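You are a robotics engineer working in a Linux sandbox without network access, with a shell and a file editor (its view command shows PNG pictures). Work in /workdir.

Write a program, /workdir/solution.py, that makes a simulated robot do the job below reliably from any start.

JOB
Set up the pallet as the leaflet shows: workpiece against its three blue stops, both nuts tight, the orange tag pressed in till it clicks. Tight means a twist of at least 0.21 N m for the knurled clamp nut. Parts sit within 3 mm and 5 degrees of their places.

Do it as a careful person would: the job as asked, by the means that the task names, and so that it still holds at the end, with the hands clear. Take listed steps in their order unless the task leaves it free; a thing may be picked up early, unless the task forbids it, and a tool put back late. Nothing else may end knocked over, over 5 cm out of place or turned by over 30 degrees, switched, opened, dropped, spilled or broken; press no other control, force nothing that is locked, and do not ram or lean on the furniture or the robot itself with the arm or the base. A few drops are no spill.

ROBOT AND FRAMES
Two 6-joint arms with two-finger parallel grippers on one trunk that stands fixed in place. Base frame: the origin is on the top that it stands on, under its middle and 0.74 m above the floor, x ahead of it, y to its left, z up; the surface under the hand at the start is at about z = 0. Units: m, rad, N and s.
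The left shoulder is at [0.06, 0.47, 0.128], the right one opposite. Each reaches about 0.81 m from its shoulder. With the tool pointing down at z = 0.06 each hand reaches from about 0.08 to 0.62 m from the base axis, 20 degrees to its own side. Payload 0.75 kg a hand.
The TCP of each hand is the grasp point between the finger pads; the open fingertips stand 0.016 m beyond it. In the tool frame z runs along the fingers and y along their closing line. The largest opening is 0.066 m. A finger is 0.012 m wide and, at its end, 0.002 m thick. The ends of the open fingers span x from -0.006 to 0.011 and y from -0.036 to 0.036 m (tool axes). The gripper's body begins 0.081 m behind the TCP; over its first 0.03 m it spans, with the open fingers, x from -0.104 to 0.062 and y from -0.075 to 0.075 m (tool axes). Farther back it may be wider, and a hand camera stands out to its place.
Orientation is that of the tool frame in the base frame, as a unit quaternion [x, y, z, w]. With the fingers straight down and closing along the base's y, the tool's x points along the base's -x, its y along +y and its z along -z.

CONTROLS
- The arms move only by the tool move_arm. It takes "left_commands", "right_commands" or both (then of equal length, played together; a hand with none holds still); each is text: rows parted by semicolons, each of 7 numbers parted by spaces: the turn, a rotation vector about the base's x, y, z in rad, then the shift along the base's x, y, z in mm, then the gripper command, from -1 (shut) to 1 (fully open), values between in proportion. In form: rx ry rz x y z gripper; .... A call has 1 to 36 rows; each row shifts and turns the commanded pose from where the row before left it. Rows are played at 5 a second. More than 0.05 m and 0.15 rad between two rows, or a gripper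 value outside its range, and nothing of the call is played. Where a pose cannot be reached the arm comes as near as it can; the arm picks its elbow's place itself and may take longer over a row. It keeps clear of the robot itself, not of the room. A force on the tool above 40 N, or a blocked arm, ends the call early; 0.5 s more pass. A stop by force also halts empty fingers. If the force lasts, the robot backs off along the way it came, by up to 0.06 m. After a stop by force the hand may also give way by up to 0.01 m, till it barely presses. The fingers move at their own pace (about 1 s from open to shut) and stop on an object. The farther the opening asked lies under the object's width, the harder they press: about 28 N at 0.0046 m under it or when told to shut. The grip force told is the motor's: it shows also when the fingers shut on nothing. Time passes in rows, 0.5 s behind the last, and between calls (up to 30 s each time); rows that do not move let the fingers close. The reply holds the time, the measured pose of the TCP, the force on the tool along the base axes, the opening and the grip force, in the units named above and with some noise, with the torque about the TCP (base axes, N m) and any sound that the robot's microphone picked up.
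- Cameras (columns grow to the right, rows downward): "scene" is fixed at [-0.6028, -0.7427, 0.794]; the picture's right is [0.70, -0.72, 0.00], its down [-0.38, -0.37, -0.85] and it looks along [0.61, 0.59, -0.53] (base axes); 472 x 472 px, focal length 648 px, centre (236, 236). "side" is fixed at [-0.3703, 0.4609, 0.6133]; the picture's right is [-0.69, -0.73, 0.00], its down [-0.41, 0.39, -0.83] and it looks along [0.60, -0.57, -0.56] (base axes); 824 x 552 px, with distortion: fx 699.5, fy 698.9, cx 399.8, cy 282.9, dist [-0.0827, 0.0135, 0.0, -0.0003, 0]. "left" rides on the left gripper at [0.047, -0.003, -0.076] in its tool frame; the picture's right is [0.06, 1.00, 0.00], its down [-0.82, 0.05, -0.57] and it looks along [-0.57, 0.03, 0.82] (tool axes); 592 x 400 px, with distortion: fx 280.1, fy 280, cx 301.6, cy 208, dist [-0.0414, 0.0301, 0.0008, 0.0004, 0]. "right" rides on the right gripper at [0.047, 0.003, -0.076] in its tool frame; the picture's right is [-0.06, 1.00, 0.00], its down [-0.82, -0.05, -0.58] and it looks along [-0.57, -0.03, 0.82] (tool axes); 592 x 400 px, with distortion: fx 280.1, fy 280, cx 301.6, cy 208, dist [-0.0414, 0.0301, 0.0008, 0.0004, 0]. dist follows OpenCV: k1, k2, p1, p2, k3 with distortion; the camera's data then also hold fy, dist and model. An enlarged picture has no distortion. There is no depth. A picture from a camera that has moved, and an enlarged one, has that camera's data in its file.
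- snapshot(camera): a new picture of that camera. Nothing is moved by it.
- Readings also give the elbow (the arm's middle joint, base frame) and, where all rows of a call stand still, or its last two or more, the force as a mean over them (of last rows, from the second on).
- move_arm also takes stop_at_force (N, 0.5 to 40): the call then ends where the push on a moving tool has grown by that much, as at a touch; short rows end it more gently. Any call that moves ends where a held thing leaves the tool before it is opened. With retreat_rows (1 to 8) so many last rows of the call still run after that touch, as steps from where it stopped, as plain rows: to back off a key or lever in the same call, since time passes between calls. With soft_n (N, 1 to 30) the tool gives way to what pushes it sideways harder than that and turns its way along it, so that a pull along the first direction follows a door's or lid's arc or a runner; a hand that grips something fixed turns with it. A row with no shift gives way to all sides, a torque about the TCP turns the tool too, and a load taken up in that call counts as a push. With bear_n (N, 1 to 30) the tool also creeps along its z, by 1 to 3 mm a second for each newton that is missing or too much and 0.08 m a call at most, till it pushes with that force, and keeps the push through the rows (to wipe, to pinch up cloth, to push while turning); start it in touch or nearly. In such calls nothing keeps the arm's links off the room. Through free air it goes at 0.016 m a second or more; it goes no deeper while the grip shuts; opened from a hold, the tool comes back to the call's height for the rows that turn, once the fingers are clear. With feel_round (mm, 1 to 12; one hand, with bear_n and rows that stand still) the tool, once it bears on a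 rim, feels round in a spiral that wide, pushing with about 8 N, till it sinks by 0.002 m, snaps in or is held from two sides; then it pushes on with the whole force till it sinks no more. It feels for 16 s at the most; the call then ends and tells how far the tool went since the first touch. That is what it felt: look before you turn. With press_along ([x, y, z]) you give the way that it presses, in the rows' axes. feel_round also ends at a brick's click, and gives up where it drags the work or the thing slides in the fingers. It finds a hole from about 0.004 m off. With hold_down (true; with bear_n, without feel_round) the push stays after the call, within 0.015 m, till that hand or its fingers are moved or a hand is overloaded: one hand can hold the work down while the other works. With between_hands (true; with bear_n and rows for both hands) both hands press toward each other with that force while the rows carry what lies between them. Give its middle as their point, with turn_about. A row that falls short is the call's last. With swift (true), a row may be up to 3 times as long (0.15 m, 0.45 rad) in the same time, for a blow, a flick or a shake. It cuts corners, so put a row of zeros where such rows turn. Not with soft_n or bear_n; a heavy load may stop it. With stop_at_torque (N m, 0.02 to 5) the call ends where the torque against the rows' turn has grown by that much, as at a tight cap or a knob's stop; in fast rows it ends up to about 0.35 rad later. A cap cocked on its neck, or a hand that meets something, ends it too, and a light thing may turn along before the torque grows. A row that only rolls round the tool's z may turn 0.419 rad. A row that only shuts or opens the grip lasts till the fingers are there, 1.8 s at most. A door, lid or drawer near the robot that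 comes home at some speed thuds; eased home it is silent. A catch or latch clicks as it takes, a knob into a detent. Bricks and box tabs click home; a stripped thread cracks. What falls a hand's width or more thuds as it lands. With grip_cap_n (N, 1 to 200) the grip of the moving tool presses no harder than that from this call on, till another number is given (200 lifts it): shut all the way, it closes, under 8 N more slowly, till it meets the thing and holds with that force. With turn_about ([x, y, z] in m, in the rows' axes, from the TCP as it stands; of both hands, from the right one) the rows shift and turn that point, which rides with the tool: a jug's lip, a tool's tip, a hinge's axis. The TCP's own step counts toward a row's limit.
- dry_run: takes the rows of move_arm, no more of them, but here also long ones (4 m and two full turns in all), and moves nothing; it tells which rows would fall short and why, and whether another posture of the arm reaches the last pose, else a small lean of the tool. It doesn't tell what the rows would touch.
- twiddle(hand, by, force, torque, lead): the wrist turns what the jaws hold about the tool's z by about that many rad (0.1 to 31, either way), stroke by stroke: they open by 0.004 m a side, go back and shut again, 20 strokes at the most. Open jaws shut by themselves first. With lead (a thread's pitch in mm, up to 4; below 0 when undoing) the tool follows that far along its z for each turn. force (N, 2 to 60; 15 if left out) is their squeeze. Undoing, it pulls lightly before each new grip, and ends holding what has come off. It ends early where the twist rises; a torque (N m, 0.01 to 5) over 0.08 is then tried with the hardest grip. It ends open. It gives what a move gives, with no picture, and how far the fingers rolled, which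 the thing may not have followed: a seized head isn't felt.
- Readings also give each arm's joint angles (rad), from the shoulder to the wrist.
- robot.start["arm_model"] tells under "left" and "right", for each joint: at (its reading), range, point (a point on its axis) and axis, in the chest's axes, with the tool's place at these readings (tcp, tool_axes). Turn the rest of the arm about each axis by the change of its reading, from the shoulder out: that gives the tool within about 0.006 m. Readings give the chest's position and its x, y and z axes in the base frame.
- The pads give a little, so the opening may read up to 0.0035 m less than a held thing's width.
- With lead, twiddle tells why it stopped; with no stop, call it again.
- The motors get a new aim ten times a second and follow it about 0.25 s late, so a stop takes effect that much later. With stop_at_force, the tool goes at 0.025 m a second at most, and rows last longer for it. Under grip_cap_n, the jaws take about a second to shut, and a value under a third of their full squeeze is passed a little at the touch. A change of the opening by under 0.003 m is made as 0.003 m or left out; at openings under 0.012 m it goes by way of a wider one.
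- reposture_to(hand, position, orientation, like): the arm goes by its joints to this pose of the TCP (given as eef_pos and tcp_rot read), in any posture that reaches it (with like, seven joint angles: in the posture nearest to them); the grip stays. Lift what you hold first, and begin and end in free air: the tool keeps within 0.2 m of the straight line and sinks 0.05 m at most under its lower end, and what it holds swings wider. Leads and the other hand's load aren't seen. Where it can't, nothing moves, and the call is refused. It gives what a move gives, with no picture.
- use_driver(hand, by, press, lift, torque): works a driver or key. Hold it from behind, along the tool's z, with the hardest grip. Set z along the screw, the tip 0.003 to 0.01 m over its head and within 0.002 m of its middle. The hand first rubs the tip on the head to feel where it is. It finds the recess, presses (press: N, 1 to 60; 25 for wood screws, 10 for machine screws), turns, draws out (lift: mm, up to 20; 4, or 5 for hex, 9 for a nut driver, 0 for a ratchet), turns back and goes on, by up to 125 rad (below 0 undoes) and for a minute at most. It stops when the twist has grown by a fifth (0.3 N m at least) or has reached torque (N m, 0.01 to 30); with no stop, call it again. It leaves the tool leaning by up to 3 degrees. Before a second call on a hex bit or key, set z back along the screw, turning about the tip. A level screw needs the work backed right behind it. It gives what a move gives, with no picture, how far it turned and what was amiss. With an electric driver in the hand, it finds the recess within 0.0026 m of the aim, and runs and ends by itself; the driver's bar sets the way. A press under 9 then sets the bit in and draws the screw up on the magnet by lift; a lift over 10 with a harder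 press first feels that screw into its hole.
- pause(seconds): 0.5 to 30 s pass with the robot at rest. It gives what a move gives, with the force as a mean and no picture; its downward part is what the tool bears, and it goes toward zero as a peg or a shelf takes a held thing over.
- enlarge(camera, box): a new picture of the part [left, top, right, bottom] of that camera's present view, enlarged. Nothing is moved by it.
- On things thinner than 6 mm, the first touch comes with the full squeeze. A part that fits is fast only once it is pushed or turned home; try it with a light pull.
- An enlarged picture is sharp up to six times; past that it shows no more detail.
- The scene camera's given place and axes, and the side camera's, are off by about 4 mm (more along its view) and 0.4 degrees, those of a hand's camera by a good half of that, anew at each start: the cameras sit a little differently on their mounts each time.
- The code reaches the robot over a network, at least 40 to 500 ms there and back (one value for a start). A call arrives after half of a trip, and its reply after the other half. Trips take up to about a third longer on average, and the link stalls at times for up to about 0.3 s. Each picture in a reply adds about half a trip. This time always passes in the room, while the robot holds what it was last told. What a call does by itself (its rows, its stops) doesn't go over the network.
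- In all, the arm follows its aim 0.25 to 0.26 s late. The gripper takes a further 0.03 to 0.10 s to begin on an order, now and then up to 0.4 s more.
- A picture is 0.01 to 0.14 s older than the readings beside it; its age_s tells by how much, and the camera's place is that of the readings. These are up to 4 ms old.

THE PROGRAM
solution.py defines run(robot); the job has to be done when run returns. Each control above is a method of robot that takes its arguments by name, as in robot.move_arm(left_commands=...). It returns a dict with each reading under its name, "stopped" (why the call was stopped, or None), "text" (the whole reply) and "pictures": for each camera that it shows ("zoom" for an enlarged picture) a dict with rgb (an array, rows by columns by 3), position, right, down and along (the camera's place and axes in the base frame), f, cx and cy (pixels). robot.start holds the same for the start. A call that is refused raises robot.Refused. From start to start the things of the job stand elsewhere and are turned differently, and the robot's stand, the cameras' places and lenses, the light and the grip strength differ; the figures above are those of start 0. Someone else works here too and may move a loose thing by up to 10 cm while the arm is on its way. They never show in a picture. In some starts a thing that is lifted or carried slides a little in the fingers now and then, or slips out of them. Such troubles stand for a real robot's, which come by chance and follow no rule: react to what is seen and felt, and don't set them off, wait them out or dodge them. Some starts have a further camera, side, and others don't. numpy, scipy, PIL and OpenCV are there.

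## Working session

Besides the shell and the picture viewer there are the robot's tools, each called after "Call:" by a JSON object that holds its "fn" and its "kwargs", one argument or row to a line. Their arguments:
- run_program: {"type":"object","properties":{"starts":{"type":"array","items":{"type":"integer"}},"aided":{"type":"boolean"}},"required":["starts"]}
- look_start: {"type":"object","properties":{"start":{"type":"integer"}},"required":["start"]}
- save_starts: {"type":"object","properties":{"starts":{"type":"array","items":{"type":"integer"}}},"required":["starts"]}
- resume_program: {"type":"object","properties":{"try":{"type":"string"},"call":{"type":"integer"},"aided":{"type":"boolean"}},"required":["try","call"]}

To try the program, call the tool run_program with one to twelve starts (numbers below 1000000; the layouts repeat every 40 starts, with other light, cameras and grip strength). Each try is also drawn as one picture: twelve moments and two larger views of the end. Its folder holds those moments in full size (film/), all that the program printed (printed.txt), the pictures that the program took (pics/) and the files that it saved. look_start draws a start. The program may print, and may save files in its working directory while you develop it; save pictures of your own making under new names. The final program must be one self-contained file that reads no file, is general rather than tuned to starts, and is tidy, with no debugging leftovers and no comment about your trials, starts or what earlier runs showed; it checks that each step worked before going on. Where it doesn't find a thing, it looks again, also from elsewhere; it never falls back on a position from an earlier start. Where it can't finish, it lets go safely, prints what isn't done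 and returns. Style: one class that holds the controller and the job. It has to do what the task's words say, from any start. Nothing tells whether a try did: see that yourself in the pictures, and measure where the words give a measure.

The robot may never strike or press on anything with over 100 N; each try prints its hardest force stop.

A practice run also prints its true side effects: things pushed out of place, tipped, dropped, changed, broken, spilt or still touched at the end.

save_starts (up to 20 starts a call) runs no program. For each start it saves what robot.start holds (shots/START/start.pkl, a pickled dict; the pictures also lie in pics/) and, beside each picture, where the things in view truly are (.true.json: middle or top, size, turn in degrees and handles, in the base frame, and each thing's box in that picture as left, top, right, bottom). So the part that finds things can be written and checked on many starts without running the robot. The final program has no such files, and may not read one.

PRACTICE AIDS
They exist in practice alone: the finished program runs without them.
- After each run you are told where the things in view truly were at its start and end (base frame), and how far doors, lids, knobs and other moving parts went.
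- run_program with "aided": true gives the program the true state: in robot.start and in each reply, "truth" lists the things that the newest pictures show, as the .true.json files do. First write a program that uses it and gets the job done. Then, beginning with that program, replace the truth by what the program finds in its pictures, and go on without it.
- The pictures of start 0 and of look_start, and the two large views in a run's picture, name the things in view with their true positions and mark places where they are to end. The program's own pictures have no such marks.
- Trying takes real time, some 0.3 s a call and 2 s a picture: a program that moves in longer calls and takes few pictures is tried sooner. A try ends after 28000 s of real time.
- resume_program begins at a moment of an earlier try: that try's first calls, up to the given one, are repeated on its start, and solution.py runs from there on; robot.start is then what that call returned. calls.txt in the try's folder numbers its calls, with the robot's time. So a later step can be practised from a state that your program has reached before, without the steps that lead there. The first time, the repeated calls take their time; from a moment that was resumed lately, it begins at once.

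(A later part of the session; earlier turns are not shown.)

Call:
{"fn": "run_program", "kwargs": {
  "starts": [27,28,29,30,31,33,34,35,36,37,38,39]
}}

```text
start 27: the program ran to its end; ended at 1796 s after 1051 calls; force stops 0; side effects: none; picture: runs/037_start27/film.png
truly, at the start (base frame, m): grid pallet middle [0.145, -0.04, 0.047], turned -90.0 degrees; rest pad middle [0.106, 0.221, 0.022], turned -90.0 degrees; rest pad middle [0.106, 0.175, 0.022], turned -90.0 degrees; rest pad middle [0.106, 0.129, 0.022], turned -90.0 degrees; stop pin middle [0.198, 0.221, 0.031], turned -90.0 degrees; stop pin middle [0.198, 0.175, 0.031], turned -90.0 degrees; stop pin middle [0.244, 0.073, 0.008], turned 179.0 degrees; heel post middle [0.279, 0.2, 0.03], turned 56.0 degrees; heel post middle [0.072, 0.196, 0.03], turned -102.0 degrees; datum ball middle [0.196, 0.255, 0.022], turned -163.0 degrees; datum ball middle [0.152, 0.175, 0.031], turned -90.0 degrees; aluminium workpiece middle [0.228, -0.29, 0.025], turned -100.0 degrees; strap clamp middle [0.135, -0.253, 0.019], turned -100.0 degrees; thick washer middle [0.072, -0.209, 0.023], turned -100.0 degrees; strap clamp middle [0.127, -0.292, 0.019], turned -100.0 degrees; thick washer middle [0.054, -0.311, 0.023], turned -100.0 degrees
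truly, at the end (base frame, m): grid pallet middle [0.145, -0.04, 0.047], turned -90.0 degrees; rest pad middle [0.145, -0.01, 0.026], turned 38.0 degrees; rest pad middle [0.145, -0.07, 0.026], turned 119.0 degrees; rest pad middle [0.175, -0.04, 0.026], turned 90.0 degrees; stop pin middle [0.205, -0.07, 0.035], turned 52.0 degrees; stop pin middle [0.206, -0.01, 0.035], turned -5.0 degrees; stop pin middle [0.175, 0.021, 0.035], turned 114.0 degrees; heel post middle [0.085, -0.07, 0.042], turned 43.0 degrees; heel post middle [0.085, -0.01, 0.042], turned -26.0 degrees; datum ball middle [0.085, 0.05, 0.035], turned -100.0 degrees; datum ball middle [0.205, -0.13, 0.035], turned 140.0 degrees; aluminium workpiece middle [0.169, -0.037, 0.051], turned -91.0 degrees; strap clamp middle [0.113, -0.07, 0.069], turned -90.0 degrees; thick washer middle [0.072, -0.209, 0.023], turned -100.0 degrees; strap clamp middle [0.107, -0.029, 0.052], turned 162.0 degrees; thick washer middle [0.054, -0.311, 0.023], turned -100.0 degrees
rest pad: injected: the held thing left the tool
rest pad: the rest pad has slipped out
stop pin: injected: the held thing left the tool
stop pin: the stop pin has slipped out
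stop pin: the stop pin is not where it was
stop pin: the stop pin is not where it was
stop pin: the stop pin is not where it was
stop pin: the stop pin is not where it was
stop pin: the stop pin is not where it was
stop pin: the stop pin is not where it was
datum ball: injected: the held thing left the tool
datum ball: the datum ball has slipped out
strap: injected: the held thing left the tool
strap: the strap has slipped out
strap: the strap is not where it was
rest pad: no rest pad is to be seen
rest pad: no clear way for the left arm
rest pad: no clear way for the left arm
rest pad: no clear way for the left arm
rest pad: no clear way for the left arm
rest pad: no clear way for the left arm
rest pad: no clear way for the left arm
rest pad: no clear way for the left arm
rest pad: no clear way for the left arm
rest pad: no clear way for the left arm
rest pad: no clear way for the left arm
rest pad: no clear way for the left arm
rest pad: no clear way for the left arm
rest pad: no clear way for the left arm
rest pad: no clear way for the left arm
rest pad: no clear way for the left arm
rest pad: no clear way for the left arm
rest pad: no clear way for the left arm
rest pad: no clear way for the left arm
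Not done: rest pad, strap, washer, washer, nut, nut, tag

start 28: the program ran to its end; ended at 1914 s after 1070 calls; force stops 0; side effects: none; picture: runs/037_start28/film.png
truly, at the start (base frame, m): grid pallet middle [0.145, -0.04, 0.047], turned -90.0 degrees; rest pad middle [0.106, 0.224, 0.022], turned -93.0 degrees; rest pad middle [0.103, 0.178, 0.022], turned -93.0 degrees; rest pad middle [0.1, 0.132, 0.022], turned -93.0 degrees; stop pin middle [0.197, 0.219, 0.031], turned -93.0 degrees; stop pin middle [0.238, 0.077, 0.008], turned 16.0 degrees; stop pin middle [0.192, 0.127, 0.031], turned -93.0 degrees; heel post middle [0.309, 0.203, 0.009], turned -94.0 degrees; heel post middle [0.241, 0.17, 0.038], turned -93.0 degrees; datum ball middle [0.152, 0.221, 0.031], turned -93.0 degrees; datum ball middle [0.149, 0.176, 0.031], turned -93.0 degrees; aluminium workpiece middle [0.209, -0.274, 0.025], turned -93.0 degrees; strap clamp middle [0.111, -0.25, 0.019], turned -93.0 degrees; thick washer middle [0.044, -0.214, 0.023], turned -93.0 degrees; strap clamp middle [0.109, -0.29, 0.019], turned -93.0 degrees; thick washer middle [0.038, -0.318, 0.023], turned -93.0 degrees
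truly, at the end (base frame, m): grid pallet middle [0.145, -0.04, 0.047], turned -90.0 degrees; rest pad middle [0.145, -0.01, 0.025], turned -60.0 degrees; rest pad middle [0.145, -0.07, 0.025], turned -46.0 degrees; rest pad middle [0.175, -0.04, 0.026], turned 71.0 degrees; stop pin middle [0.205, -0.07, 0.035], turned 56.0 degrees; stop pin middle [0.175, 0.02, 0.035], turned 132.0 degrees; stop pin middle [0.205, -0.01, 0.035], turned 11.0 degrees; heel post middle [0.085, -0.01, 0.042], turned -97.0 degrees; heel post middle [0.085, -0.07, 0.042], turned -51.0 degrees; datum ball middle [0.085, 0.05, 0.035], turned -87.0 degrees; datum ball middle [0.205, -0.13, 0.035], turned 53.0 degrees; aluminium workpiece middle [0.168, -0.038, 0.05], turned -91.0 degrees; strap clamp middle [0.114, -0.07, 0.068], turned -90.0 degrees; thick washer middle [0.115, -0.07, 0.077], turned -11.0 degrees; strap clamp middle [0.114, -0.01, 0.068], turned -91.0 degrees; thick washer middle [0.115, -0.01, 0.077], turned -53.0 degrees
rest pad: injected: the held thing left the tool
rest pad: the rest pad has slipped out
stop pin: injected: the held thing left the tool
stop pin: the stop pin has slipped out
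stop pin: the stop pin is not where it was
heel post: injected: the held thing left the tool
heel post: the heel post has slipped out
workpiece: the workpiece does not sit right
workpiece: something is in the way of the right hand
workpiece: injected: the held thing left the tool
workpiece: the workpiece has slipped out
workpiece: no way to fit the workpiece as it was held
washer: injected: the held thing left the tool
washer: the washer has slipped out
The pallet is set up.

start 29: the program ran to its end; ended at 1915 s after 1074 calls; force stops 0; side effects: none; picture: runs/037_start29/film.png
truly, at the start (base frame, m): grid pallet middle [0.145, -0.04, 0.047], turned -90.0 degrees; rest pad middle [0.128, 0.224, 0.022], turned -88.0 degrees; rest pad middle [0.032, 0.174, 0.01], turned 92.0 degrees; rest pad middle [0.132, 0.132, 0.022], turned -88.0 degrees; stop pin middle [0.22, 0.228, 0.031], turned -88.0 degrees; stop pin middle [0.222, 0.182, 0.031], turned -88.0 degrees; stop pin middle [0.267, 0.098, 0.022], turned -30.0 degrees; heel post middle [0.266, 0.23, 0.038], turned -88.0 degrees; heel post middle [0.268, 0.184, 0.038], turned -88.0 degrees; datum ball middle [0.174, 0.226, 0.031], turned -88.0 degrees; datum ball middle [0.176, 0.18, 0.031], turned -88.0 degrees; aluminium workpiece middle [0.274, -0.277, 0.025], turned 76.0 degrees; strap clamp middle [0.208, -0.241, 0.019], turned 3.0 degrees; thick washer middle [0.1, -0.226, 0.023], turned -97.0 degrees; strap clamp middle [0.089, -0.271, 0.019], turned 76.0 degrees; thick washer middle [0.088, -0.329, 0.023], turned -97.0 degrees
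truly, at the end (base frame, m): grid pallet middle [0.145, -0.04, 0.047], turned -90.0 degrees; rest pad middle [0.145, -0.07, 0.025], turned 121.0 degrees; rest pad middle [0.145, -0.01, 0.025], turned 95.0 degrees; rest pad middle [0.175, -0.04, 0.026], turned 119.0 degrees; stop pin middle [0.175, 0.02, 0.035], turned -57.0 degrees; stop pin middle [0.205, -0.07, 0.035], turned 141.0 degrees; stop pin middle [0.205, -0.01, 0.035], turned -147.0 degrees; heel post middle [0.085, -0.01, 0.042], turned -19.0 degrees; heel post middle [0.085, -0.07, 0.042], turned -170.0 degrees; datum ball middle [0.085, 0.05, 0.035], turned -52.0 degrees; datum ball middle [0.205, -0.13, 0.035], turned -57.0 degrees; aluminium workpiece middle [0.168, -0.037, 0.05], turned -91.0 degrees; strap clamp middle [0.114, -0.07, 0.068], turned -90.0 degrees; thick washer middle [0.114, -0.07, 0.077], turned -120.0 degrees; strap clamp middle [0.114, -0.009, 0.068], turned -90.0 degrees; thick washer middle [0.115, -0.01, 0.077], turned -106.0 degrees
rest pad: injected: the held thing left the tool
rest pad: the rest pad has slipped out
rest pad: no clear way for the left arm
stop pin: left arm: stopped in row 5 (left hand): the held thing left the tool; the commanded pose is now the measured one
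stop pin: the stop pin has slipped out
stop pin: left arm: stopped in row 5 (left hand): the held thing left the tool; the commanded pose is now the measured one
stop pin: the stop pin has slipped out
stop pin: injected: the held thing left the tool
stop pin: left arm: stopped in row 4 (left hand): the held thing left the tool; the commanded pose is now the measured one
stop pin: the stop pin has slipped out
stop pin: left arm: stopped in row 6 (left hand): the held thing left the tool; the commanded pose is now the measured one
stop pin: the stop pin has slipped out
datum ball: injected: the held thing left the tool
datum ball: the datum ball has slipped out
workpiece: injected: the held thing left the tool
workpiece: the workpiece has slipped out
washer: injected: the held thing left the tool
washer: the washer has slipped out
washer: no way to take what looks like a washer
washer: no way to take what looks like a washer
The pallet is set up.

start 30: the program ran to its end; ended at 2212 s after 1013 calls; force stops 0; side effects: none; picture: runs/037_start30/film.png
truly, at the start (base frame, m): grid pallet middle [0.145, -0.04, 0.047], turned -90.0 degrees; rest pad middle [0.106, 0.221, 0.022], turned -90.0 degrees; rest pad middle [0.027, 0.173, 0.013], turned -150.0 degrees; rest pad middle [0.106, 0.129, 0.022], turned -90.0 degrees; stop pin middle [0.205, 0.251, 0.022], turned -155.0 degrees; stop pin middle [0.198, 0.175, 0.031], turned -90.0 degrees; stop pin middle [0.198, 0.129, 0.031], turned -90.0 degrees; heel post middle [0.279, 0.235, 0.03], turned -99.0 degrees; heel post middle [0.244, 0.175, 0.038], turned -90.0 degrees; datum ball middle [0.277, 0.095, 0.022], turned -14.0 degrees; datum ball middle [0.152, 0.175, 0.031], turned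 -90.0 degrees; aluminium workpiece middle [0.263, -0.265, 0.025], turned -88.0 degrees; strap clamp middle [0.163, -0.249, 0.019], turned -88.0 degrees; thick washer middle [0.093, -0.219, 0.023], turned -88.0 degrees; strap clamp middle [0.165, -0.289, 0.019], turned -88.0 degrees; thick washer middle [0.097, -0.323, 0.023], turned -88.0 degrees
truly, at the end (base frame, m): grid pallet middle [0.145, -0.04, 0.047], turned -90.0 degrees; rest pad middle [0.175, -0.04, 0.026], turned 44.0 degrees; rest pad middle [0.145, -0.01, 0.026], turned -171.0 degrees; rest pad middle [0.145, -0.07, 0.026], turned -171.0 degrees; stop pin middle [0.175, 0.02, 0.035], turned 99.0 degrees; stop pin middle [0.205, -0.07, 0.035], turned 111.0 degrees; stop pin middle [0.205, -0.01, 0.035], turned 22.0 degrees; heel post middle [0.085, -0.01, 0.042], turned 74.0 degrees; heel post middle [0.085, -0.07, 0.042], turned -139.0 degrees; datum ball middle [0.205, -0.13, 0.035], turned -148.0 degrees; datum ball middle [0.085, 0.05, 0.035], turned 53.0 degrees; aluminium workpiece middle [0.167, -0.04, 0.051], turned -90.0 degrees; strap clamp middle [0.163, -0.249, 0.019], turned -88.0 degrees; thick washer middle [0.093, -0.219, 0.023], turned -88.0 degrees; strap clamp middle [0.165, -0.289, 0.019], turned -88.0 degrees; thick washer middle [0.097, -0.323, 0.023], turned -88.0 degrees
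rest pad: the rest pad has swung in the fingers
rest pad: injected: the held thing left the tool
rest pad: the rest pad has slipped out
rest pad: left arm: stopped in row 9 (left hand): the held thing left the tool; the commanded pose is now the measured one
rest pad: the rest pad has slipped out
stop pin: injected: the held thing left the tool
stop pin: the stop pin has slipped out
datum ball: injected: the held thing left the tool
datum ball: the datum ball has slipped out
workpiece: injected: the held thing left the tool
workpiece: the workpiece has slipped out
workpiece: no workpiece is to be seen
workpiece: no workpiece is to be seen
workpiece: no workpiece is to be seen
workpiece: no workpiece is to be seen
Not done: workpiece, strap, strap, washer, washer, nut, nut, tag

start 31: the program ran to its end; ended at 1740 s after 983 calls; force stops 0; side effects: none; picture: runs/037_start31/film.png
truly, at the start (base frame, m): grid pallet middle [0.145, -0.04, 0.047], turned -90.0 degrees; rest pad middle [0.193, 0.254, 0.013], turned 102.0 degrees; rest pad middle [0.106, 0.175, 0.022], turned -90.0 degrees; rest pad middle [0.212, 0.085, 0.01], turned -176.0 degrees; stop pin middle [0.198, 0.221, 0.031], turned -90.0 degrees; stop pin middle [0.198, 0.175, 0.031], turned -90.0 degrees; stop pin middle [0.26, 0.068, 0.008], turned 1.0 degrees; heel post middle [0.278, 0.22, 0.03], turned 19.0 degrees; heel post middle [0.244, 0.175, 0.038], turned -90.0 degrees; datum ball middle [0.152, 0.221, 0.031], turned -90.0 degrees; datum ball middle [0.152, 0.175, 0.031], turned -90.0 degrees; aluminium workpiece middle [0.262, -0.26, 0.025], turned -85.0 degrees; strap clamp middle [0.162, -0.248, 0.019], turned -85.0 degrees; thick washer middle [0.09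, -0.222, 0.023], turned -85.0 degrees; strap clamp middle [0.165, -0.288, 0.019], turned -85.0 degrees; thick washer middle [0.099, -0.326, 0.023], turned -85.0 degrees
truly, at the end (base frame, m): grid pallet middle [0.145, -0.04, 0.047], turned -90.0 degrees; rest pad middle [0.145, -0.01, 0.026], turned -98.0 degrees; rest pad middle [0.175, -0.04, 0.026], turned 73.0 degrees; rest pad middle [0.145, -0.07, 0.026], turned -37.0 degrees; stop pin middle [0.206, -0.07, 0.035], turned 101.0 degrees; stop pin middle [0.206, -0.01, 0.035], turned -169.0 degrees; stop pin middle [0.175, 0.021, 0.035], turned 33.0 degrees; heel post middle [0.085, -0.07, 0.042], turned -8.0 degrees; heel post middle [0.085, -0.01, 0.042], turned -26.0 degrees; datum ball middle [0.085, 0.05, 0.035], turned 4.0 degrees; datum ball middle [0.205, -0.13, 0.035], turned 125.0 degrees; aluminium workpiece middle [0.169, -0.037, 0.051], turned -90.0 degrees; strap clamp middle [0.114, -0.07, 0.069], turned -90.0 degrees; thick washer middle [0.112, -0.094, 0.027], turned -141.0 degrees; strap clamp middle [0.114, -0.01, 0.069], turned -90.0 degrees; thick washer middle [0.115, -0.07, 0.077], turned -174.0 degrees
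rest pad: injected: the held thing left the tool
rest pad: the rest pad has slipped out
stop pin: injected: the held thing left the tool
stop pin: the stop pin has slipped out
heel post: injected: the held thing left the tool
heel post: the heel post has slipped out
washer: injected: the held thing left the tool
washer: the washer has slipped out
washer: no way to take what looks like a washer
washer: no clear way for the left arm
washer: no clear way for the left arm
washer: no clear way for the left arm
washer: no clear way for the left arm
washer: no clear way for the left arm
washer: no washer is to be seen
washer: no washer is to be seen
washer: no clear way for the left arm
washer: no clear way for the left arm
washer: no clear way for the left arm
washer: no washer is to be seen
Not done: washer, nut, nut, tag

start 33: the program ran to its end; ended at 1945 s after 975 calls; force stops 0; side effects: none; picture: runs/037_start33/film.png
truly, at the start (base frame, m): grid pallet middle [0.145, -0.04, 0.047], turned -90.0 degrees; rest pad middle [0.271, 0.295, 0.013], turned 137.0 degrees; rest pad middle [0.258, 0.047, 0.013], turned -25.0 degrees; rest pad middle [0.106, 0.129, 0.022], turned -90.0 degrees; stop pin middle [0.071, 0.245, 0.022], turned -173.0 degrees; stop pin middle [0.198, 0.175, 0.031], turned -90.0 degrees; stop pin middle [0.198, 0.129, 0.031], turned -90.0 degrees; heel post middle [0.184, 0.253, 0.03], turned -173.0 degrees; heel post middle [0.244, 0.175, 0.038], turned -90.0 degrees; datum ball middle [0.152, 0.221, 0.031], turned -90.0 degrees; datum ball middle [0.152, 0.175, 0.031], turned -90.0 degrees; aluminium workpiece middle [0.191, -0.248, 0.025], turned -88.0 degrees; strap clamp middle [0.101, -0.246, 0.019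], turned -97.0 degrees; thick washer middle [0.036, -0.206, 0.023], turned -97.0 degrees; strap clamp middle [0.096, -0.286, 0.019], turned -97.0 degrees; thick washer middle [0.023, -0.309, 0.023], turned -97.0 degrees
truly, at the end (base frame, m): grid pallet middle [0.145, -0.04, 0.047], turned -90.0 degrees; rest pad middle [0.145, -0.01, 0.026], turned 16.0 degrees; rest pad middle [0.145, -0.07, 0.026], turned -139.0 degrees; rest pad middle [0.175, -0.04, 0.026], turned 123.0 degrees; stop pin middle [0.175, 0.021, 0.035], turned -137.0 degrees; stop pin middle [0.206, -0.07, 0.035], turned 56.0 degrees; stop pin middle [0.206, -0.01, 0.035], turned 56.0 degrees; heel post middle [0.085, -0.07, 0.042], turned 75.0 degrees; heel post middle [0.085, -0.01, 0.042], turned -127.0 degrees; datum ball middle [0.085, 0.05, 0.035], turned -61.0 degrees; datum ball middle [0.205, -0.13, 0.035], turned 137.0 degrees; aluminium workpiece middle [0.169, -0.037, 0.051], turned -90.0 degrees; strap clamp middle [0.114, -0.069, 0.069], turned -89.0 degrees; thick washer middle [0.095, -0.083, 0.037], turned 16.0 degrees; strap clamp middle [0.114, -0.01, 0.069], turned -90.0 degrees; thick washer middle [0.115, -0.07, 0.077], turned -25.0 degrees
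rest pad: injected: the held thing left the tool
rest pad: the rest pad has slipped out
stop pin: injected: the held thing left the tool
stop pin: the stop pin has slipped out
heel post: injected: the held thing left the tool
heel post: the heel post has slipped out
washer: injected: the held thing left the tool
washer: the washer has slipped out
washer: no washer is to be seen
washer: no way to take what looks like a washer
washer: no washer is to be seen
washer: no washer is to be seen
washer: no clear way for the right arm
washer: no clear way for the right arm
washer: no clear way for the right arm
Not done: washer, nut, nut, tag

start 34: the program ran to its end; ended at 1184 s after 784 calls; force stops 0; side effects: none; picture: runs/037_start34/film.png
truly, at the start (base frame, m): grid pallet middle [0.145, -0.04, 0.047], turned -90.0 degrees; rest pad middle [0.09, 0.242, 0.022], turned -87.0 degrees; rest pad middle [0.092, 0.196, 0.022], turned -87.0 degrees; rest pad middle [0.094, 0.15, 0.022], turned -87.0 degrees; stop pin middle [0.114, 0.096, 0.022], turned -80.0 degrees; stop pin middle [0.184, 0.2, 0.031], turned -87.0 degrees; stop pin middle [0.186, 0.154, 0.031], turned -87.0 degrees; heel post middle [0.227, 0.248, 0.038], turned -87.0 degrees; heel post middle [0.23, 0.202, 0.038], turned -87.0 degrees; datum ball middle [0.28, 0.131, 0.022], turned -161.0 degrees; datum ball middle [0.138, 0.198, 0.031], turned -87.0 degrees; aluminium workpiece middle [0.227, -0.298, 0.025], turned 89.0 degrees; strap clamp middle [0.134, -0.246, 0.019], turned -92.0 degrees; thick washer middle [0.066, -0.211, 0.023], turned -92.0 degrees; strap clamp middle [0.133, -0.286, 0.019], turned -92.0 degrees; thick washer middle [0.063, -0.315, 0.023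], turned -92.0 degrees
truly, at the end (base frame, m): grid pallet middle [0.145, -0.04, 0.047], turned -90.0 degrees; rest pad middle [0.145, -0.07, 0.026], turned 164.0 degrees; rest pad middle [0.145, -0.01, 0.026], turned 117.0 degrees; rest pad middle [0.175, -0.04, 0.026], turned 129.0 degrees; stop pin middle [0.206, -0.01, 0.035], turned 56.0 degrees; stop pin middle [0.175, 0.021, 0.035], turned -124.0 degrees; stop pin middle [0.205, -0.07, 0.035], turned 123.0 degrees; heel post middle [0.085, -0.07, 0.042], turned 114.0 degrees; heel post middle [0.085, -0.01, 0.042], turned -177.0 degrees; datum ball middle [0.205, -0.13, 0.035], turned -66.0 degrees; datum ball middle [0.085, 0.05, 0.035], turned 32.0 degrees; aluminium workpiece middle [0.169, -0.037, 0.051], turned -91.0 degrees; strap clamp middle [0.114, -0.07, 0.069], turned -90.0 degrees; thick washer middle [0.103, -0.077, 0.037], turned -69.0 degrees; strap clamp middle [0.114, -0.01, 0.069], turned -90.0 degrees; thick washer middle [0.115, -0.071, 0.077], turned 75.0 degrees
rest pad: injected: the held thing left the tool
rest pad: the rest pad has slipped out
stop pin: injected: the held thing left the tool
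stop pin: the stop pin has slipped out
heel post: injected: the held thing left the tool
heel post: the heel post has slipped out
heel post: the heel post is not where it was
washer: injected: the held thing left the tool
washer: the washer has slipped out
washer: no washer is to be seen
washer: no clear way for the left arm
washer: no clear way for the left arm
washer: no clear way for the left arm
washer: no clear way for the left arm
washer: no clear way for the left arm
washer: no clear way for the left arm
washer: no clear way for the left arm
washer: no clear way for the left arm
washer: no clear way for the left arm
washer: no clear way for the left arm
washer: no clear way for the left arm
washer: no clear way for the left arm
washer: no clear way for the left arm
washer: no clear way for the left arm
washer: no clear way for the left arm
washer: no clear way for the left arm
washer: no clear way for the left arm
washer: no clear way for the left arm
washer: no clear way for the left arm
washer: no clear way for the left arm
Not done: washer, nut, nut, tag

start 35: the program ran to its end; ended at 1954 s after 1003 calls; force stops 0; side effects: none; picture: runs/037_start35/film.png
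truly, at the start (base frame, m): grid pallet middle [0.145, -0.04, 0.047], turned -90.0 degrees; rest pad middle [0.106, 0.221, 0.022], turned -90.0 degrees; rest pad middle [0.106, 0.175, 0.022], turned -90.0 degrees; rest pad middle [0.109, 0.084, 0.01], turned 120.0 degrees; stop pin middle [0.198, 0.221, 0.031], turned -90.0 degrees; stop pin middle [0.198, 0.175, 0.031], turned -90.0 degrees; stop pin middle [0.198, 0.129, 0.031], turned -90.0 degrees; heel post middle [0.244, 0.221, 0.038], turned -90.0 degrees; heel post middle [0.244, 0.175, 0.038], turned -90.0 degrees; datum ball middle [0.149, 0.255, 0.022], turned -144.0 degrees; datum ball middle [0.152, 0.175, 0.031], turned -90.0 degrees; aluminium workpiece middle [0.249, -0.244, 0.025], turned -90.0 degrees; strap clamp middle [0.15, -0.224, 0.019], turned -90.0 degrees; thick washer middle [0.081, -0.192, 0.023], turned -90.0 degrees; strap clamp middle [0.15, -0.264, 0.019], turned -90.0 degrees; thick washer middle [0.081, -0.296, 0.023], turned -90.0 degrees
truly, at the end (base frame, m): grid pallet middle [0.145, -0.04, 0.047], turned -90.0 degrees; rest pad middle [0.145, -0.01, 0.026], turned -85.0 degrees; rest pad middle [0.175, -0.04, 0.026], turned 129.0 degrees; rest pad middle [0.145, -0.07, 0.026], turned 144.0 degrees; stop pin middle [0.175, 0.02, 0.035], turned -80.0 degrees; stop pin middle [0.205, -0.07, 0.035], turned 11.0 degrees; stop pin middle [0.205, -0.01, 0.035], turned 2.0 degrees; heel post middle [0.085, -0.01, 0.042], turned -15.0 degrees; heel post middle [0.085, -0.07, 0.042], turned -169.0 degrees; datum ball middle [0.085, 0.05, 0.035], turned 7.0 degrees; datum ball middle [0.205, -0.13, 0.035], turned 42.0 degrees; aluminium workpiece middle [0.167, -0.04, 0.051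], turned -91.0 degrees; strap clamp middle [0.15, -0.224, 0.019], turned -90.0 degrees; thick washer middle [0.081, -0.192, 0.023], turned -90.0 degrees; strap clamp middle [0.15, -0.264, 0.019], turned -90.0 degrees; thick washer middle [0.081, -0.296, 0.023], turned -90.0 degrees
rest pad: injected: the held thing left the tool
rest pad: the rest pad has slipped out
stop pin: injected: the held thing left the tool
stop pin: the stop pin has slipped out
heel post: injected: the held thing left the tool
heel post: the heel post has slipped out
workpiece: injected: the held thing left the tool
workpiece: the workpiece has slipped out
workpiece: no workpiece is to be seen
rest pad: no clear way for the right arm
rest pad: no clear way for the right arm
rest pad: no rest pad is to be seen
rest pad: no rest pad is to be seen
rest pad: no rest pad is to be seen
Not done: rest pad, stop pin, workpiece, strap, strap, washer, washer, nut, nut, tag

start 36: the program ran to its end; ended at 1914 s after 1014 calls; force stops 0; side effects: none; picture: runs/037_start36/film.png
truly, at the start (base frame, m): grid pallet middle [0.145, -0.04, 0.047], turned -90.0 degrees; rest pad middle [0.106, 0.221, 0.022], turned -90.0 degrees; rest pad middle [0.106, 0.175, 0.022], turned -90.0 degrees; rest pad middle [0.107, 0.087, 0.01], turned 1.0 degrees; stop pin middle [0.156, 0.252, 0.022], turned -23.0 degrees; stop pin middle [0.198, 0.175, 0.031], turned -90.0 degrees; stop pin middle [0.198, 0.129, 0.031], turned -90.0 degrees; heel post middle [0.277, 0.109, 0.03], turned -150.0 degrees; heel post middle [0.244, 0.175, 0.038], turned -90.0 degrees; datum ball middle [0.071, 0.15, 0.022], turned -20.0 degrees; datum ball middle [0.152, 0.175, 0.031], turned -90.0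 degrees; aluminium workpiece middle [0.191, -0.25, 0.025], turned -85.0 degrees; strap clamp middle [0.091, -0.24, 0.019], turned -85.0 degrees; thick washer middle [0.019, -0.215, 0.023], turned -85.0 degrees; strap clamp middle [0.094, -0.28, 0.019], turned -85.0 degrees; thick washer middle [0.029, -0.318, 0.023], turned -85.0 degrees
truly, at the end (base frame, m): grid pallet middle [0.145, -0.04, 0.047], turned -90.0 degrees; rest pad middle [0.145, -0.07, 0.025], turned -151.0 degrees; rest pad middle [0.175, -0.04, 0.026], turned 141.0 degrees; rest pad middle [0.145, -0.01, 0.025], turned 33.0 degrees; stop pin middle [0.175, 0.02, 0.035], turned 102.0 degrees; stop pin middle [0.205, -0.07, 0.035], turned 56.0 degrees; stop pin middle [0.205, -0.01, 0.035], turned 16.0 degrees; heel post middle [0.085, -0.07, 0.042], turned -96.0 degrees; heel post middle [0.085, -0.01, 0.042], turned -32.0 degrees; datum ball middle [0.205, -0.13, 0.035], turned -104.0 degrees; datum ball middle [0.085, 0.05, 0.035], turned 47.0 degrees; aluminium workpiece middle [0.168, -0.037, 0.05], turned -90.0 degrees; strap clamp middle [0.114, -0.07, 0.068], turned -90.0 degrees; thick washer middle [0.115, -0.069, 0.077], turned -67.0 degrees; strap clamp middle [0.114, -0.009, 0.068], turned -90.0 degrees; thick washer middle [0.115, -0.01, 0.077], turned 51.0 degrees
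rest pad: injected: the held thing left the tool
rest pad: the rest pad has slipped out
stop pin: injected: the held thing left the tool
stop pin: the stop pin has slipped out
heel post: injected: the held thing left the tool
heel post: the heel post has slipped out
workpiece: injected: the held thing left the tool
workpiece: the workpiece has slipped out
strap: the strap is not where it was
strap: injected: the held thing left the tool
strap: the strap has slipped out
strap: the strap is not where it was
The pallet is set up.

start 37: the program ran to its end; ended at 2103 s after 1092 calls; force stops 0; side effects: none; picture: runs/037_start37/film.png
truly, at the start (base frame, m): grid pallet middle [0.145, -0.04, 0.047], turned -90.0 degrees; rest pad middle [0.186, 0.254, 0.013], turned -97.0 degrees; rest pad middle [0.106, 0.175, 0.022], turned -90.0 degrees; rest pad middle [0.106, 0.129, 0.022], turned -90.0 degrees; stop pin middle [0.073, 0.242, 0.022], turned 172.0 degrees; stop pin middle [0.198, 0.175, 0.031], turned -90.0 degrees; stop pin middle [0.198, 0.129, 0.031], turned -90.0 degrees; heel post middle [0.278, 0.245, 0.03], turned -121.0 degrees; heel post middle [0.244, 0.175, 0.038], turned -90.0 degrees; datum ball middle [0.152, 0.221, 0.031], turned -90.0 degrees; datum ball middle [0.183, 0.098, 0.022], turned 83.0 degrees; aluminium workpiece middle [0.216, -0.303, 0.025], turned 176.0 degrees; strap clamp middle [0.116, -0.239, 0.019], turned -93.0 degrees; thick washer middle [0.049, -0.204, 0.023], turned -93.0 degrees; strap clamp middle [0.113, -0.279, 0.019], turned -93.0 degrees; thick washer middle [0.043, -0.307, 0.023], turned -93.0 degrees
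truly, at the end (base frame, m): grid pallet middle [0.145, -0.04, 0.047], turned -90.0 degrees; rest pad middle [0.145, -0.01, 0.026], turned -6.0 degrees; rest pad middle [0.144, -0.07, 0.026], turned -102.0 degrees; rest pad middle [0.175, -0.04, 0.026], turned 16.0 degrees; stop pin middle [0.175, 0.02, 0.035], turned -102.0 degrees; stop pin middle [0.205, -0.07, 0.035], turned 127.0 degrees; stop pin middle [0.205, -0.01, 0.035], turned 34.0 degrees; heel post middle [0.085, -0.07, 0.042], turned 95.0 degrees; heel post middle [0.085, -0.01, 0.042], turned -90.0 degrees; datum ball middle [0.085, 0.05, 0.035], turned -78.0 degrees; datum ball middle [0.206, -0.13, 0.035], turned -79.0 degrees; aluminium workpiece middle [0.175, -0.08, 0.055], turned -96.0 degrees; strap clamp middle [0.116, -0.239, 0.019], turned -93.0 degrees; thick washer middle [0.049, -0.203, 0.023], turned -93.0 degrees; strap clamp middle [0.113, -0.279, 0.019], turned -93.0 degrees; thick washer middle [0.043, -0.307, 0.023], turned -93.0 degrees
rest pad: injected: the held thing left the tool
rest pad: the rest pad has slipped out
rest pad: right arm: stopped in row 5 (right hand): the held thing left the tool; the commanded pose is now the measured one
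rest pad: the rest pad has slipped out
stop pin: injected: the held thing left the tool
stop pin: the stop pin has slipped out
datum ball: right arm: stopped in row 6 (right hand): the held thing left the tool; the commanded pose is now the measured one
datum ball: the datum ball has slipped out
heel post: injected: the held thing left the tool
heel post: the heel post has slipped out
heel post: the pallet is not where it was
heel post: the pallet is not where it was
heel post: the pallet is not where it was
workpiece: injected: the held thing left the tool
workpiece: the workpiece has slipped out
workpiece: no workpiece is to be seen
workpiece: no clear way for the left arm
workpiece: no workpiece is to be seen
workpiece: no workpiece is to be seen
workpiece: no workpiece is to be seen
Not done: workpiece, strap, strap, washer, washer, nut, nut, tag

start 38: the program ran to its end; ended at 1492 s after 821 calls; force stops 0; side effects: none; picture: runs/037_start38/film.png
truly, at the start (base frame, m): grid pallet middle [0.145, -0.04, 0.047], turned -90.0 degrees; rest pad middle [0.106, 0.221, 0.022], turned -90.0 degrees; rest pad middle [0.03, 0.165, 0.013], turned 99.0 degrees; rest pad middle [0.106, 0.129, 0.022], turned -90.0 degrees; stop pin middle [0.099, 0.253, 0.022], turned 76.0 degrees; stop pin middle [0.198, 0.175, 0.031], turned -90.0 degrees; stop pin middle [0.198, 0.129, 0.031], turned -90.0 degrees; heel post middle [0.244, 0.221, 0.038], turned -90.0 degrees; heel post middle [0.244, 0.175, 0.038], turned -90.0 degrees; datum ball middle [0.152, 0.221, 0.031], turned -90.0 degrees; datum ball middle [0.152, 0.175, 0.031], turned -90.0 degrees; aluminium workpiece middle [0.236, -0.276, 0.025], turned -100.0 degrees; strap clamp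 middle [0.142, -0.239, 0.019], turned -100.0 degrees; thick washer middle [0.08, -0.195, 0.023], turned -100.0 degrees; strap clamp middle [0.135, -0.278, 0.019], turned -100.0 degrees; thick washer middle [0.062, -0.298, 0.023], turned -100.0 degrees
truly, at the end (base frame, m): grid pallet middle [0.145, -0.04, 0.047], turned -90.0 degrees; rest pad middle [0.145, -0.01, 0.026], turned -138.0 degrees; rest pad middle [0.145, -0.07, 0.026], turned 150.0 degrees; rest pad middle [0.175, -0.04, 0.026], turned 8.0 degrees; stop pin middle [0.175, 0.021, 0.035], turned 165.0 degrees; stop pin middle [0.206, -0.07, 0.035], turned 57.0 degrees; stop pin middle [0.206, -0.01, 0.035], turned 51.0 degrees; heel post middle [0.085, -0.07, 0.042], turned 27.0 degrees; heel post middle [0.085, -0.01, 0.042], turned 18.0 degrees; datum ball middle [0.085, 0.05, 0.035], turned -46.0 degrees; datum ball middle [0.205, -0.13, 0.035], turned 132.0 degrees; aluminium workpiece middle [0.169, -0.037, 0.051], turned -90.0 degrees; strap clamp middle [0.114, -0.07, 0.069], turned -90.0 degrees; thick washer middle [0.104, -0.063, 0.037], turned 122.0 degrees; strap clamp middle [0.114, -0.01, 0.069], turned -90.0 degrees; thick washer middle [0.115, -0.07, 0.077], turned -134.0 degrees
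rest pad: injected: the held thing left the tool
rest pad: the rest pad has slipped out
stop pin: injected: the held thing left the tool
stop pin: the stop pin has slipped out
heel post: injected: the held thing left the tool
heel post: the heel post has slipped out
strap: right arm: stopped in row 5 (right hand): the held thing left the tool; the commanded pose is now the measured one
strap: the strap has slipped out
washer: injected: the held thing left the tool
washer: the washer has slipped out
washer: no way to take what looks like a washer
washer: no way to take what looks like a washer
washer: no way to take what looks like a washer
washer: no way to take what looks like a washer
washer: no way to take what looks like a washer
washer: no way to take what looks like a washer
washer: no way to take what looks like a washer
washer: no way to take what looks like a washer
washer: no way to take what looks like a washer
washer: no way to take what looks like a washer
washer: no way to take what looks like a washer
washer: no way to take what looks like a washer
washer: no way to take what looks like a washer
washer: no way to take what looks like a washer
Not done: washer, nut, nut, tag

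start 39: the program ran to its end; ended at 613 s after 281 calls; force stops 0; side effects: none; picture: runs/037_start39/film.png
truly, at the start (base frame, m): grid pallet middle [0.145, -0.04, 0.047], turned -90.0 degrees; rest pad middle [0.106, 0.221, 0.022], turned -90.0 degrees; rest pad middle [0.106, 0.175, 0.022], turned -90.0 degrees; rest pad middle [0.101, 0.091, 0.009], turned -118.0 degrees; stop pin middle [0.074, 0.235, 0.022], turned -178.0 degrees; stop pin middle [0.198, 0.175, 0.031], turned -90.0 degrees; stop pin middle [0.198, 0.129, 0.031], turned -90.0 degrees; heel post middle [0.185, 0.252, 0.03], turned 84.0 degrees; heel post middle [0.244, 0.175, 0.038], turned -90.0 degrees; datum ball middle [0.152, 0.221, 0.031], turned -90.0 degrees; datum ball middle [0.152, 0.175, 0.031], turned -90.0 degrees; aluminium workpiece middle [0.237, -0.3, 0.025], turned -106.0 degrees; strap clamp middle [0.147, -0.253, 0.019], turned -106.0 degrees; thick washer middle [0.09, -0.203, 0.023], turned -106.0 degrees; strap clamp middle [0.136, -0.291, 0.019], turned -106.0 degrees; thick washer middle [0.061, -0.303, 0.023], turned -106.0 degrees
truly, at the end (base frame, m): grid pallet middle [0.145, -0.04, 0.047], turned -90.0 degrees; rest pad middle [0.126, 0.085, 0.01], turned 51.0 degrees; rest pad middle [0.175, -0.04, 0.026], turned 51.0 degrees; rest pad middle [0.101, 0.091, 0.009], turned -118.0 degrees; stop pin middle [0.074, 0.235, 0.022], turned -178.0 degrees; stop pin middle [0.198, 0.175, 0.031], turned -90.0 degrees; stop pin middle [0.198, 0.129, 0.031], turned -90.0 degrees; heel post middle [0.185, 0.252, 0.03], turned 84.0 degrees; heel post middle [0.244, 0.175, 0.038], turned -90.0 degrees; datum ball middle [0.152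, 0.221, 0.031], turned -90.0 degrees; datum ball middle [0.152, 0.175, 0.031], turned -90.0 degrees; aluminium workpiece middle [0.237, -0.3, 0.025], turned -106.0 degrees; strap clamp middle [0.147, -0.253, 0.019], turned -106.0 degrees; thick washer middle [0.09, -0.203, 0.023], turned -106.0 degrees; strap clamp middle [0.136, -0.291, 0.019], turned -106.0 degrees; thick washer middle [0.061, -0.303, 0.023], turned -106.0 degrees
rest pad: injected: the held thing left the tool
rest pad: the rest pad has slipped out
rest pad: no way to take what looks like a rest pad
rest pad: no way to take what looks like a rest pad
rest pad: no way to take what looks like a rest pad
rest pad: no way to take what looks like a rest pad
rest pad: no way to take what looks like a rest pad
rest pad: no way to take what looks like a rest pad
rest pad: no way to take what looks like a rest pad
rest pad: no way to take what looks like a rest pad
rest pad: no way to take what looks like a rest pad
rest pad: no way to take what looks like a rest pad
rest pad: no way to take what looks like a rest pad
rest pad: no way to take what looks like a rest pad
rest pad: no way to take what looks like a rest pad
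Not done: rest pad, rest pad, stop pin, stop pin, stop pin, datum ball, datum ball, heel post, heel post, workpiece, strap, strap, washer, washer, nut, nut, tag
```

```bash
cd /workdir; for s in 27 31 34; do echo == $s; n=$(grep -n "DROP" runs/037_start$s/trace.txt | tail -1 | cut -d: -f1); tail -n +$n runs/037_start$s/trace.txt | grep -v " pallet " | sed -E 's/ +/ /g; s/\[ /[/g; s/ \]/]/g; s/([0-9]\.[0-9]{3})[0-9]+/\1/g' | cut -c1-140 | head -24; done
```

```text
== 27
737 t1205 DROP strap [128.78 -54.1 132.18] [12.4 -13.97 102.18]
739 t1207 CP mishap injected: the held thing left the tool
740 t1209 lost strap [129.07 -53.02 133.17]
740 t1209 further the strap has slipped out
849 t1412 found strap [109.17 -28.02 51.17] [-0.32 -0.08 0.94] 0.44 0.72
858 t1436 lost strap [109.17 -28.02 51.17]
870 t1456 lost rest pad [144.86 -12.96 30.95]
870 t1456 found strap [112.22 -25.45 46.3] [-0.53 0.31 0.79] 0.41 0.58
890 t1491 lost strap [112.22 -25.45 46.3]
890 t1491 found strap [104.91 -30.98 51.28] [-0.33 -0.46 0.83] 0.46 0.56
890 t1491 choice right inf [[-0.61 -0.18 -0.78] [37.98 -1.16 15.3]] [[-0.15 0.02 -0.99] [133.88 -23.75 78.05]]
893 t1505 refit strap 0.25 0.4 214 [0. -0.01 -0.46 -0.15 -1.13 -0.18]
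893 t1505 lost strap [104.91 -30.98 51.28]
893 t1505 CP mishap the strap is not where it was
908 t1534 found strap [111.74 -23.08 38.] [0. 0. 1.] 0.43 0.46
1007 t1712 CP mishap no rest pad is to be seen
1042 t1778 CP mishap no clear way for the left arm
1043 t1781 further no clear way for the left arm
1043 t1781 CP mishap no clear way for the left arm
1044 t1783 further no clear way for the left arm
1044 t1783 CP mishap no clear way for the left arm
1045 t1785 further no clear way for the left arm
1045 t1785 CP mishap no clear way for the left arm
1046 t1787 further no clear way for the left arm
== 31
583 t978 DROP washer [107.82 -97.28 124.22] [54.66 -34.01 95.47]
584 t979 !! heard: thud
585 t980 CP mishap injected: the held thing left the tool
587 t984 lost washer [108.44 -97.22 168.94]
587 t984 further the washer has slipped out
599 t1002 found washer [-51.56 -6.9 27.85] [0.98 0.13 0.11] 0.44 0.69
599 t1002 choice right 8.0 [[-0.09 0.15 -0.98] [2.24 -3.89 16.93]] [[-0.12 -0.12 -0.98] [99.99 -325.75 37.93]]
602 t1012 refit washer 0.67 0.9 51 [0. -0. -0. 0.3 -0.59 -0.05]
604 t1014 refit washer 0.62 0.85 51 [-0. -0. 0. -0.09 -0.09 -0.03]
606 t1018 grip right washer 26 23.0 40.668
608 t1019 hold [1.34 -0.39 17.48] [0.18 -0.01 -0.98] [0.73 0.76 0.75 0.73 0.53]
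608 t1019 placing right 1.1 [[-0.76 0.62 0.18] [-0.14 0.11 -0.98]]
610 t1024 hold [1.33 -0.6 17.61] [0.17 -0. -0.99] [0.77 0.73 0.74 0.59 0.]
618 t1032 peck washer [-0.39 -0.38 -5.68] [-1.3, 5.8, 2.5]
620 t1034 refit washer 0.89 0.11 32 [0.63 -0.26 -0. 0.19 0.23 0.18]
620 t1034 down [0.17 0.14 6.25] 0.904 [0.1, -0.5, 0.4]
624 t1038 refit washer 0.76 0.67 48 [-0.1 0.04 -0. -0. -0.06 1.37]
624 t1038 misfit washer [-0.04 -0.1 0. 0.06 0.01 1.37]
624 t1038 CP done washer
624 t1038 lost washer [-51.56 -6.9 27.85]
624 t1038 CP mishap no way to take what looks like a washer
639 t1068 edges washer [102.92 -96.46 17.81] 0.732
676 t1131 CP mishap no clear way for the left arm
677 t1133 further no clear way for the left arm
== 34
594 t866 DROP washer [112.17 -87.74 124.33] [46.72 -37.92 95.58]
596 t868 CP mishap injected: the held thing left the tool
598 t872 lost washer [112.66 -88.02 169.12]
598 t872 further the washer has slipped out
610 t891 edges washer [112.75 -83.41 20.96] 0.776
610 t891 choice right 7.5 [[-0.04 -0.17 -0.98] [1.16 4.33 16.93]] [[-0.09 -0.15 -0.98] [69.88 -312.8 37.93]]
613 t902 refit washer 0.76 0.87 51 [-0.01 0. -0. 0.1 -0.56 -1.13]
615 t904 refit washer 0.69 0.86 52 [0.01 -0.01 0. -0.39 -0.38 1.05]
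620 t911 grip right washer 26 24.6 42.0
622 t912 hold [1.01 0.07 17.51] [0.18 -0. -0.98] [0.77 0.72 0.76 0.81 0.36]
622 t912 placing right 1.0 [[0.7 0.69 0.18] [0.13 0.13 -0.98]]
624 t918 hold [0.96 0.09 17.57] [0.18 -0.01 -0.98] [0.73 0.77 0.81 0.75 0.42]
632 t926 peck washer [0.07 -0.54 -4.63] [2.3, 5.3, 1.7]
633 t928 peck washer [0.01 -0.53 -7.6] [2.6, 5.5, 2.2]
635 t930 refit washer 0.87 0.25 34 [-0.04 0.31 0. -0.16 0.07 -0.52]
635 t930 down [-0.32 0.07 6.] 0.262 [0.0, 0.3, 1.6]
639 t933 refit washer 0.84 0.87 47 [0.13 -0.57 -0. -0.21 -0.08 -0.32]
639 t933 misfit washer [0.57 0.13 -0. 0.09 -0.21 -0.32]
639 t933 CP done washer
736 t1095 CP mishap no washer is to be seen
773 t1162 CP mishap no clear way for the left arm
775 t1168 further no clear way for the left arm
775 t1168 CP mishap no clear way for the left arm
776 t1170 further no clear way for the left arm
```

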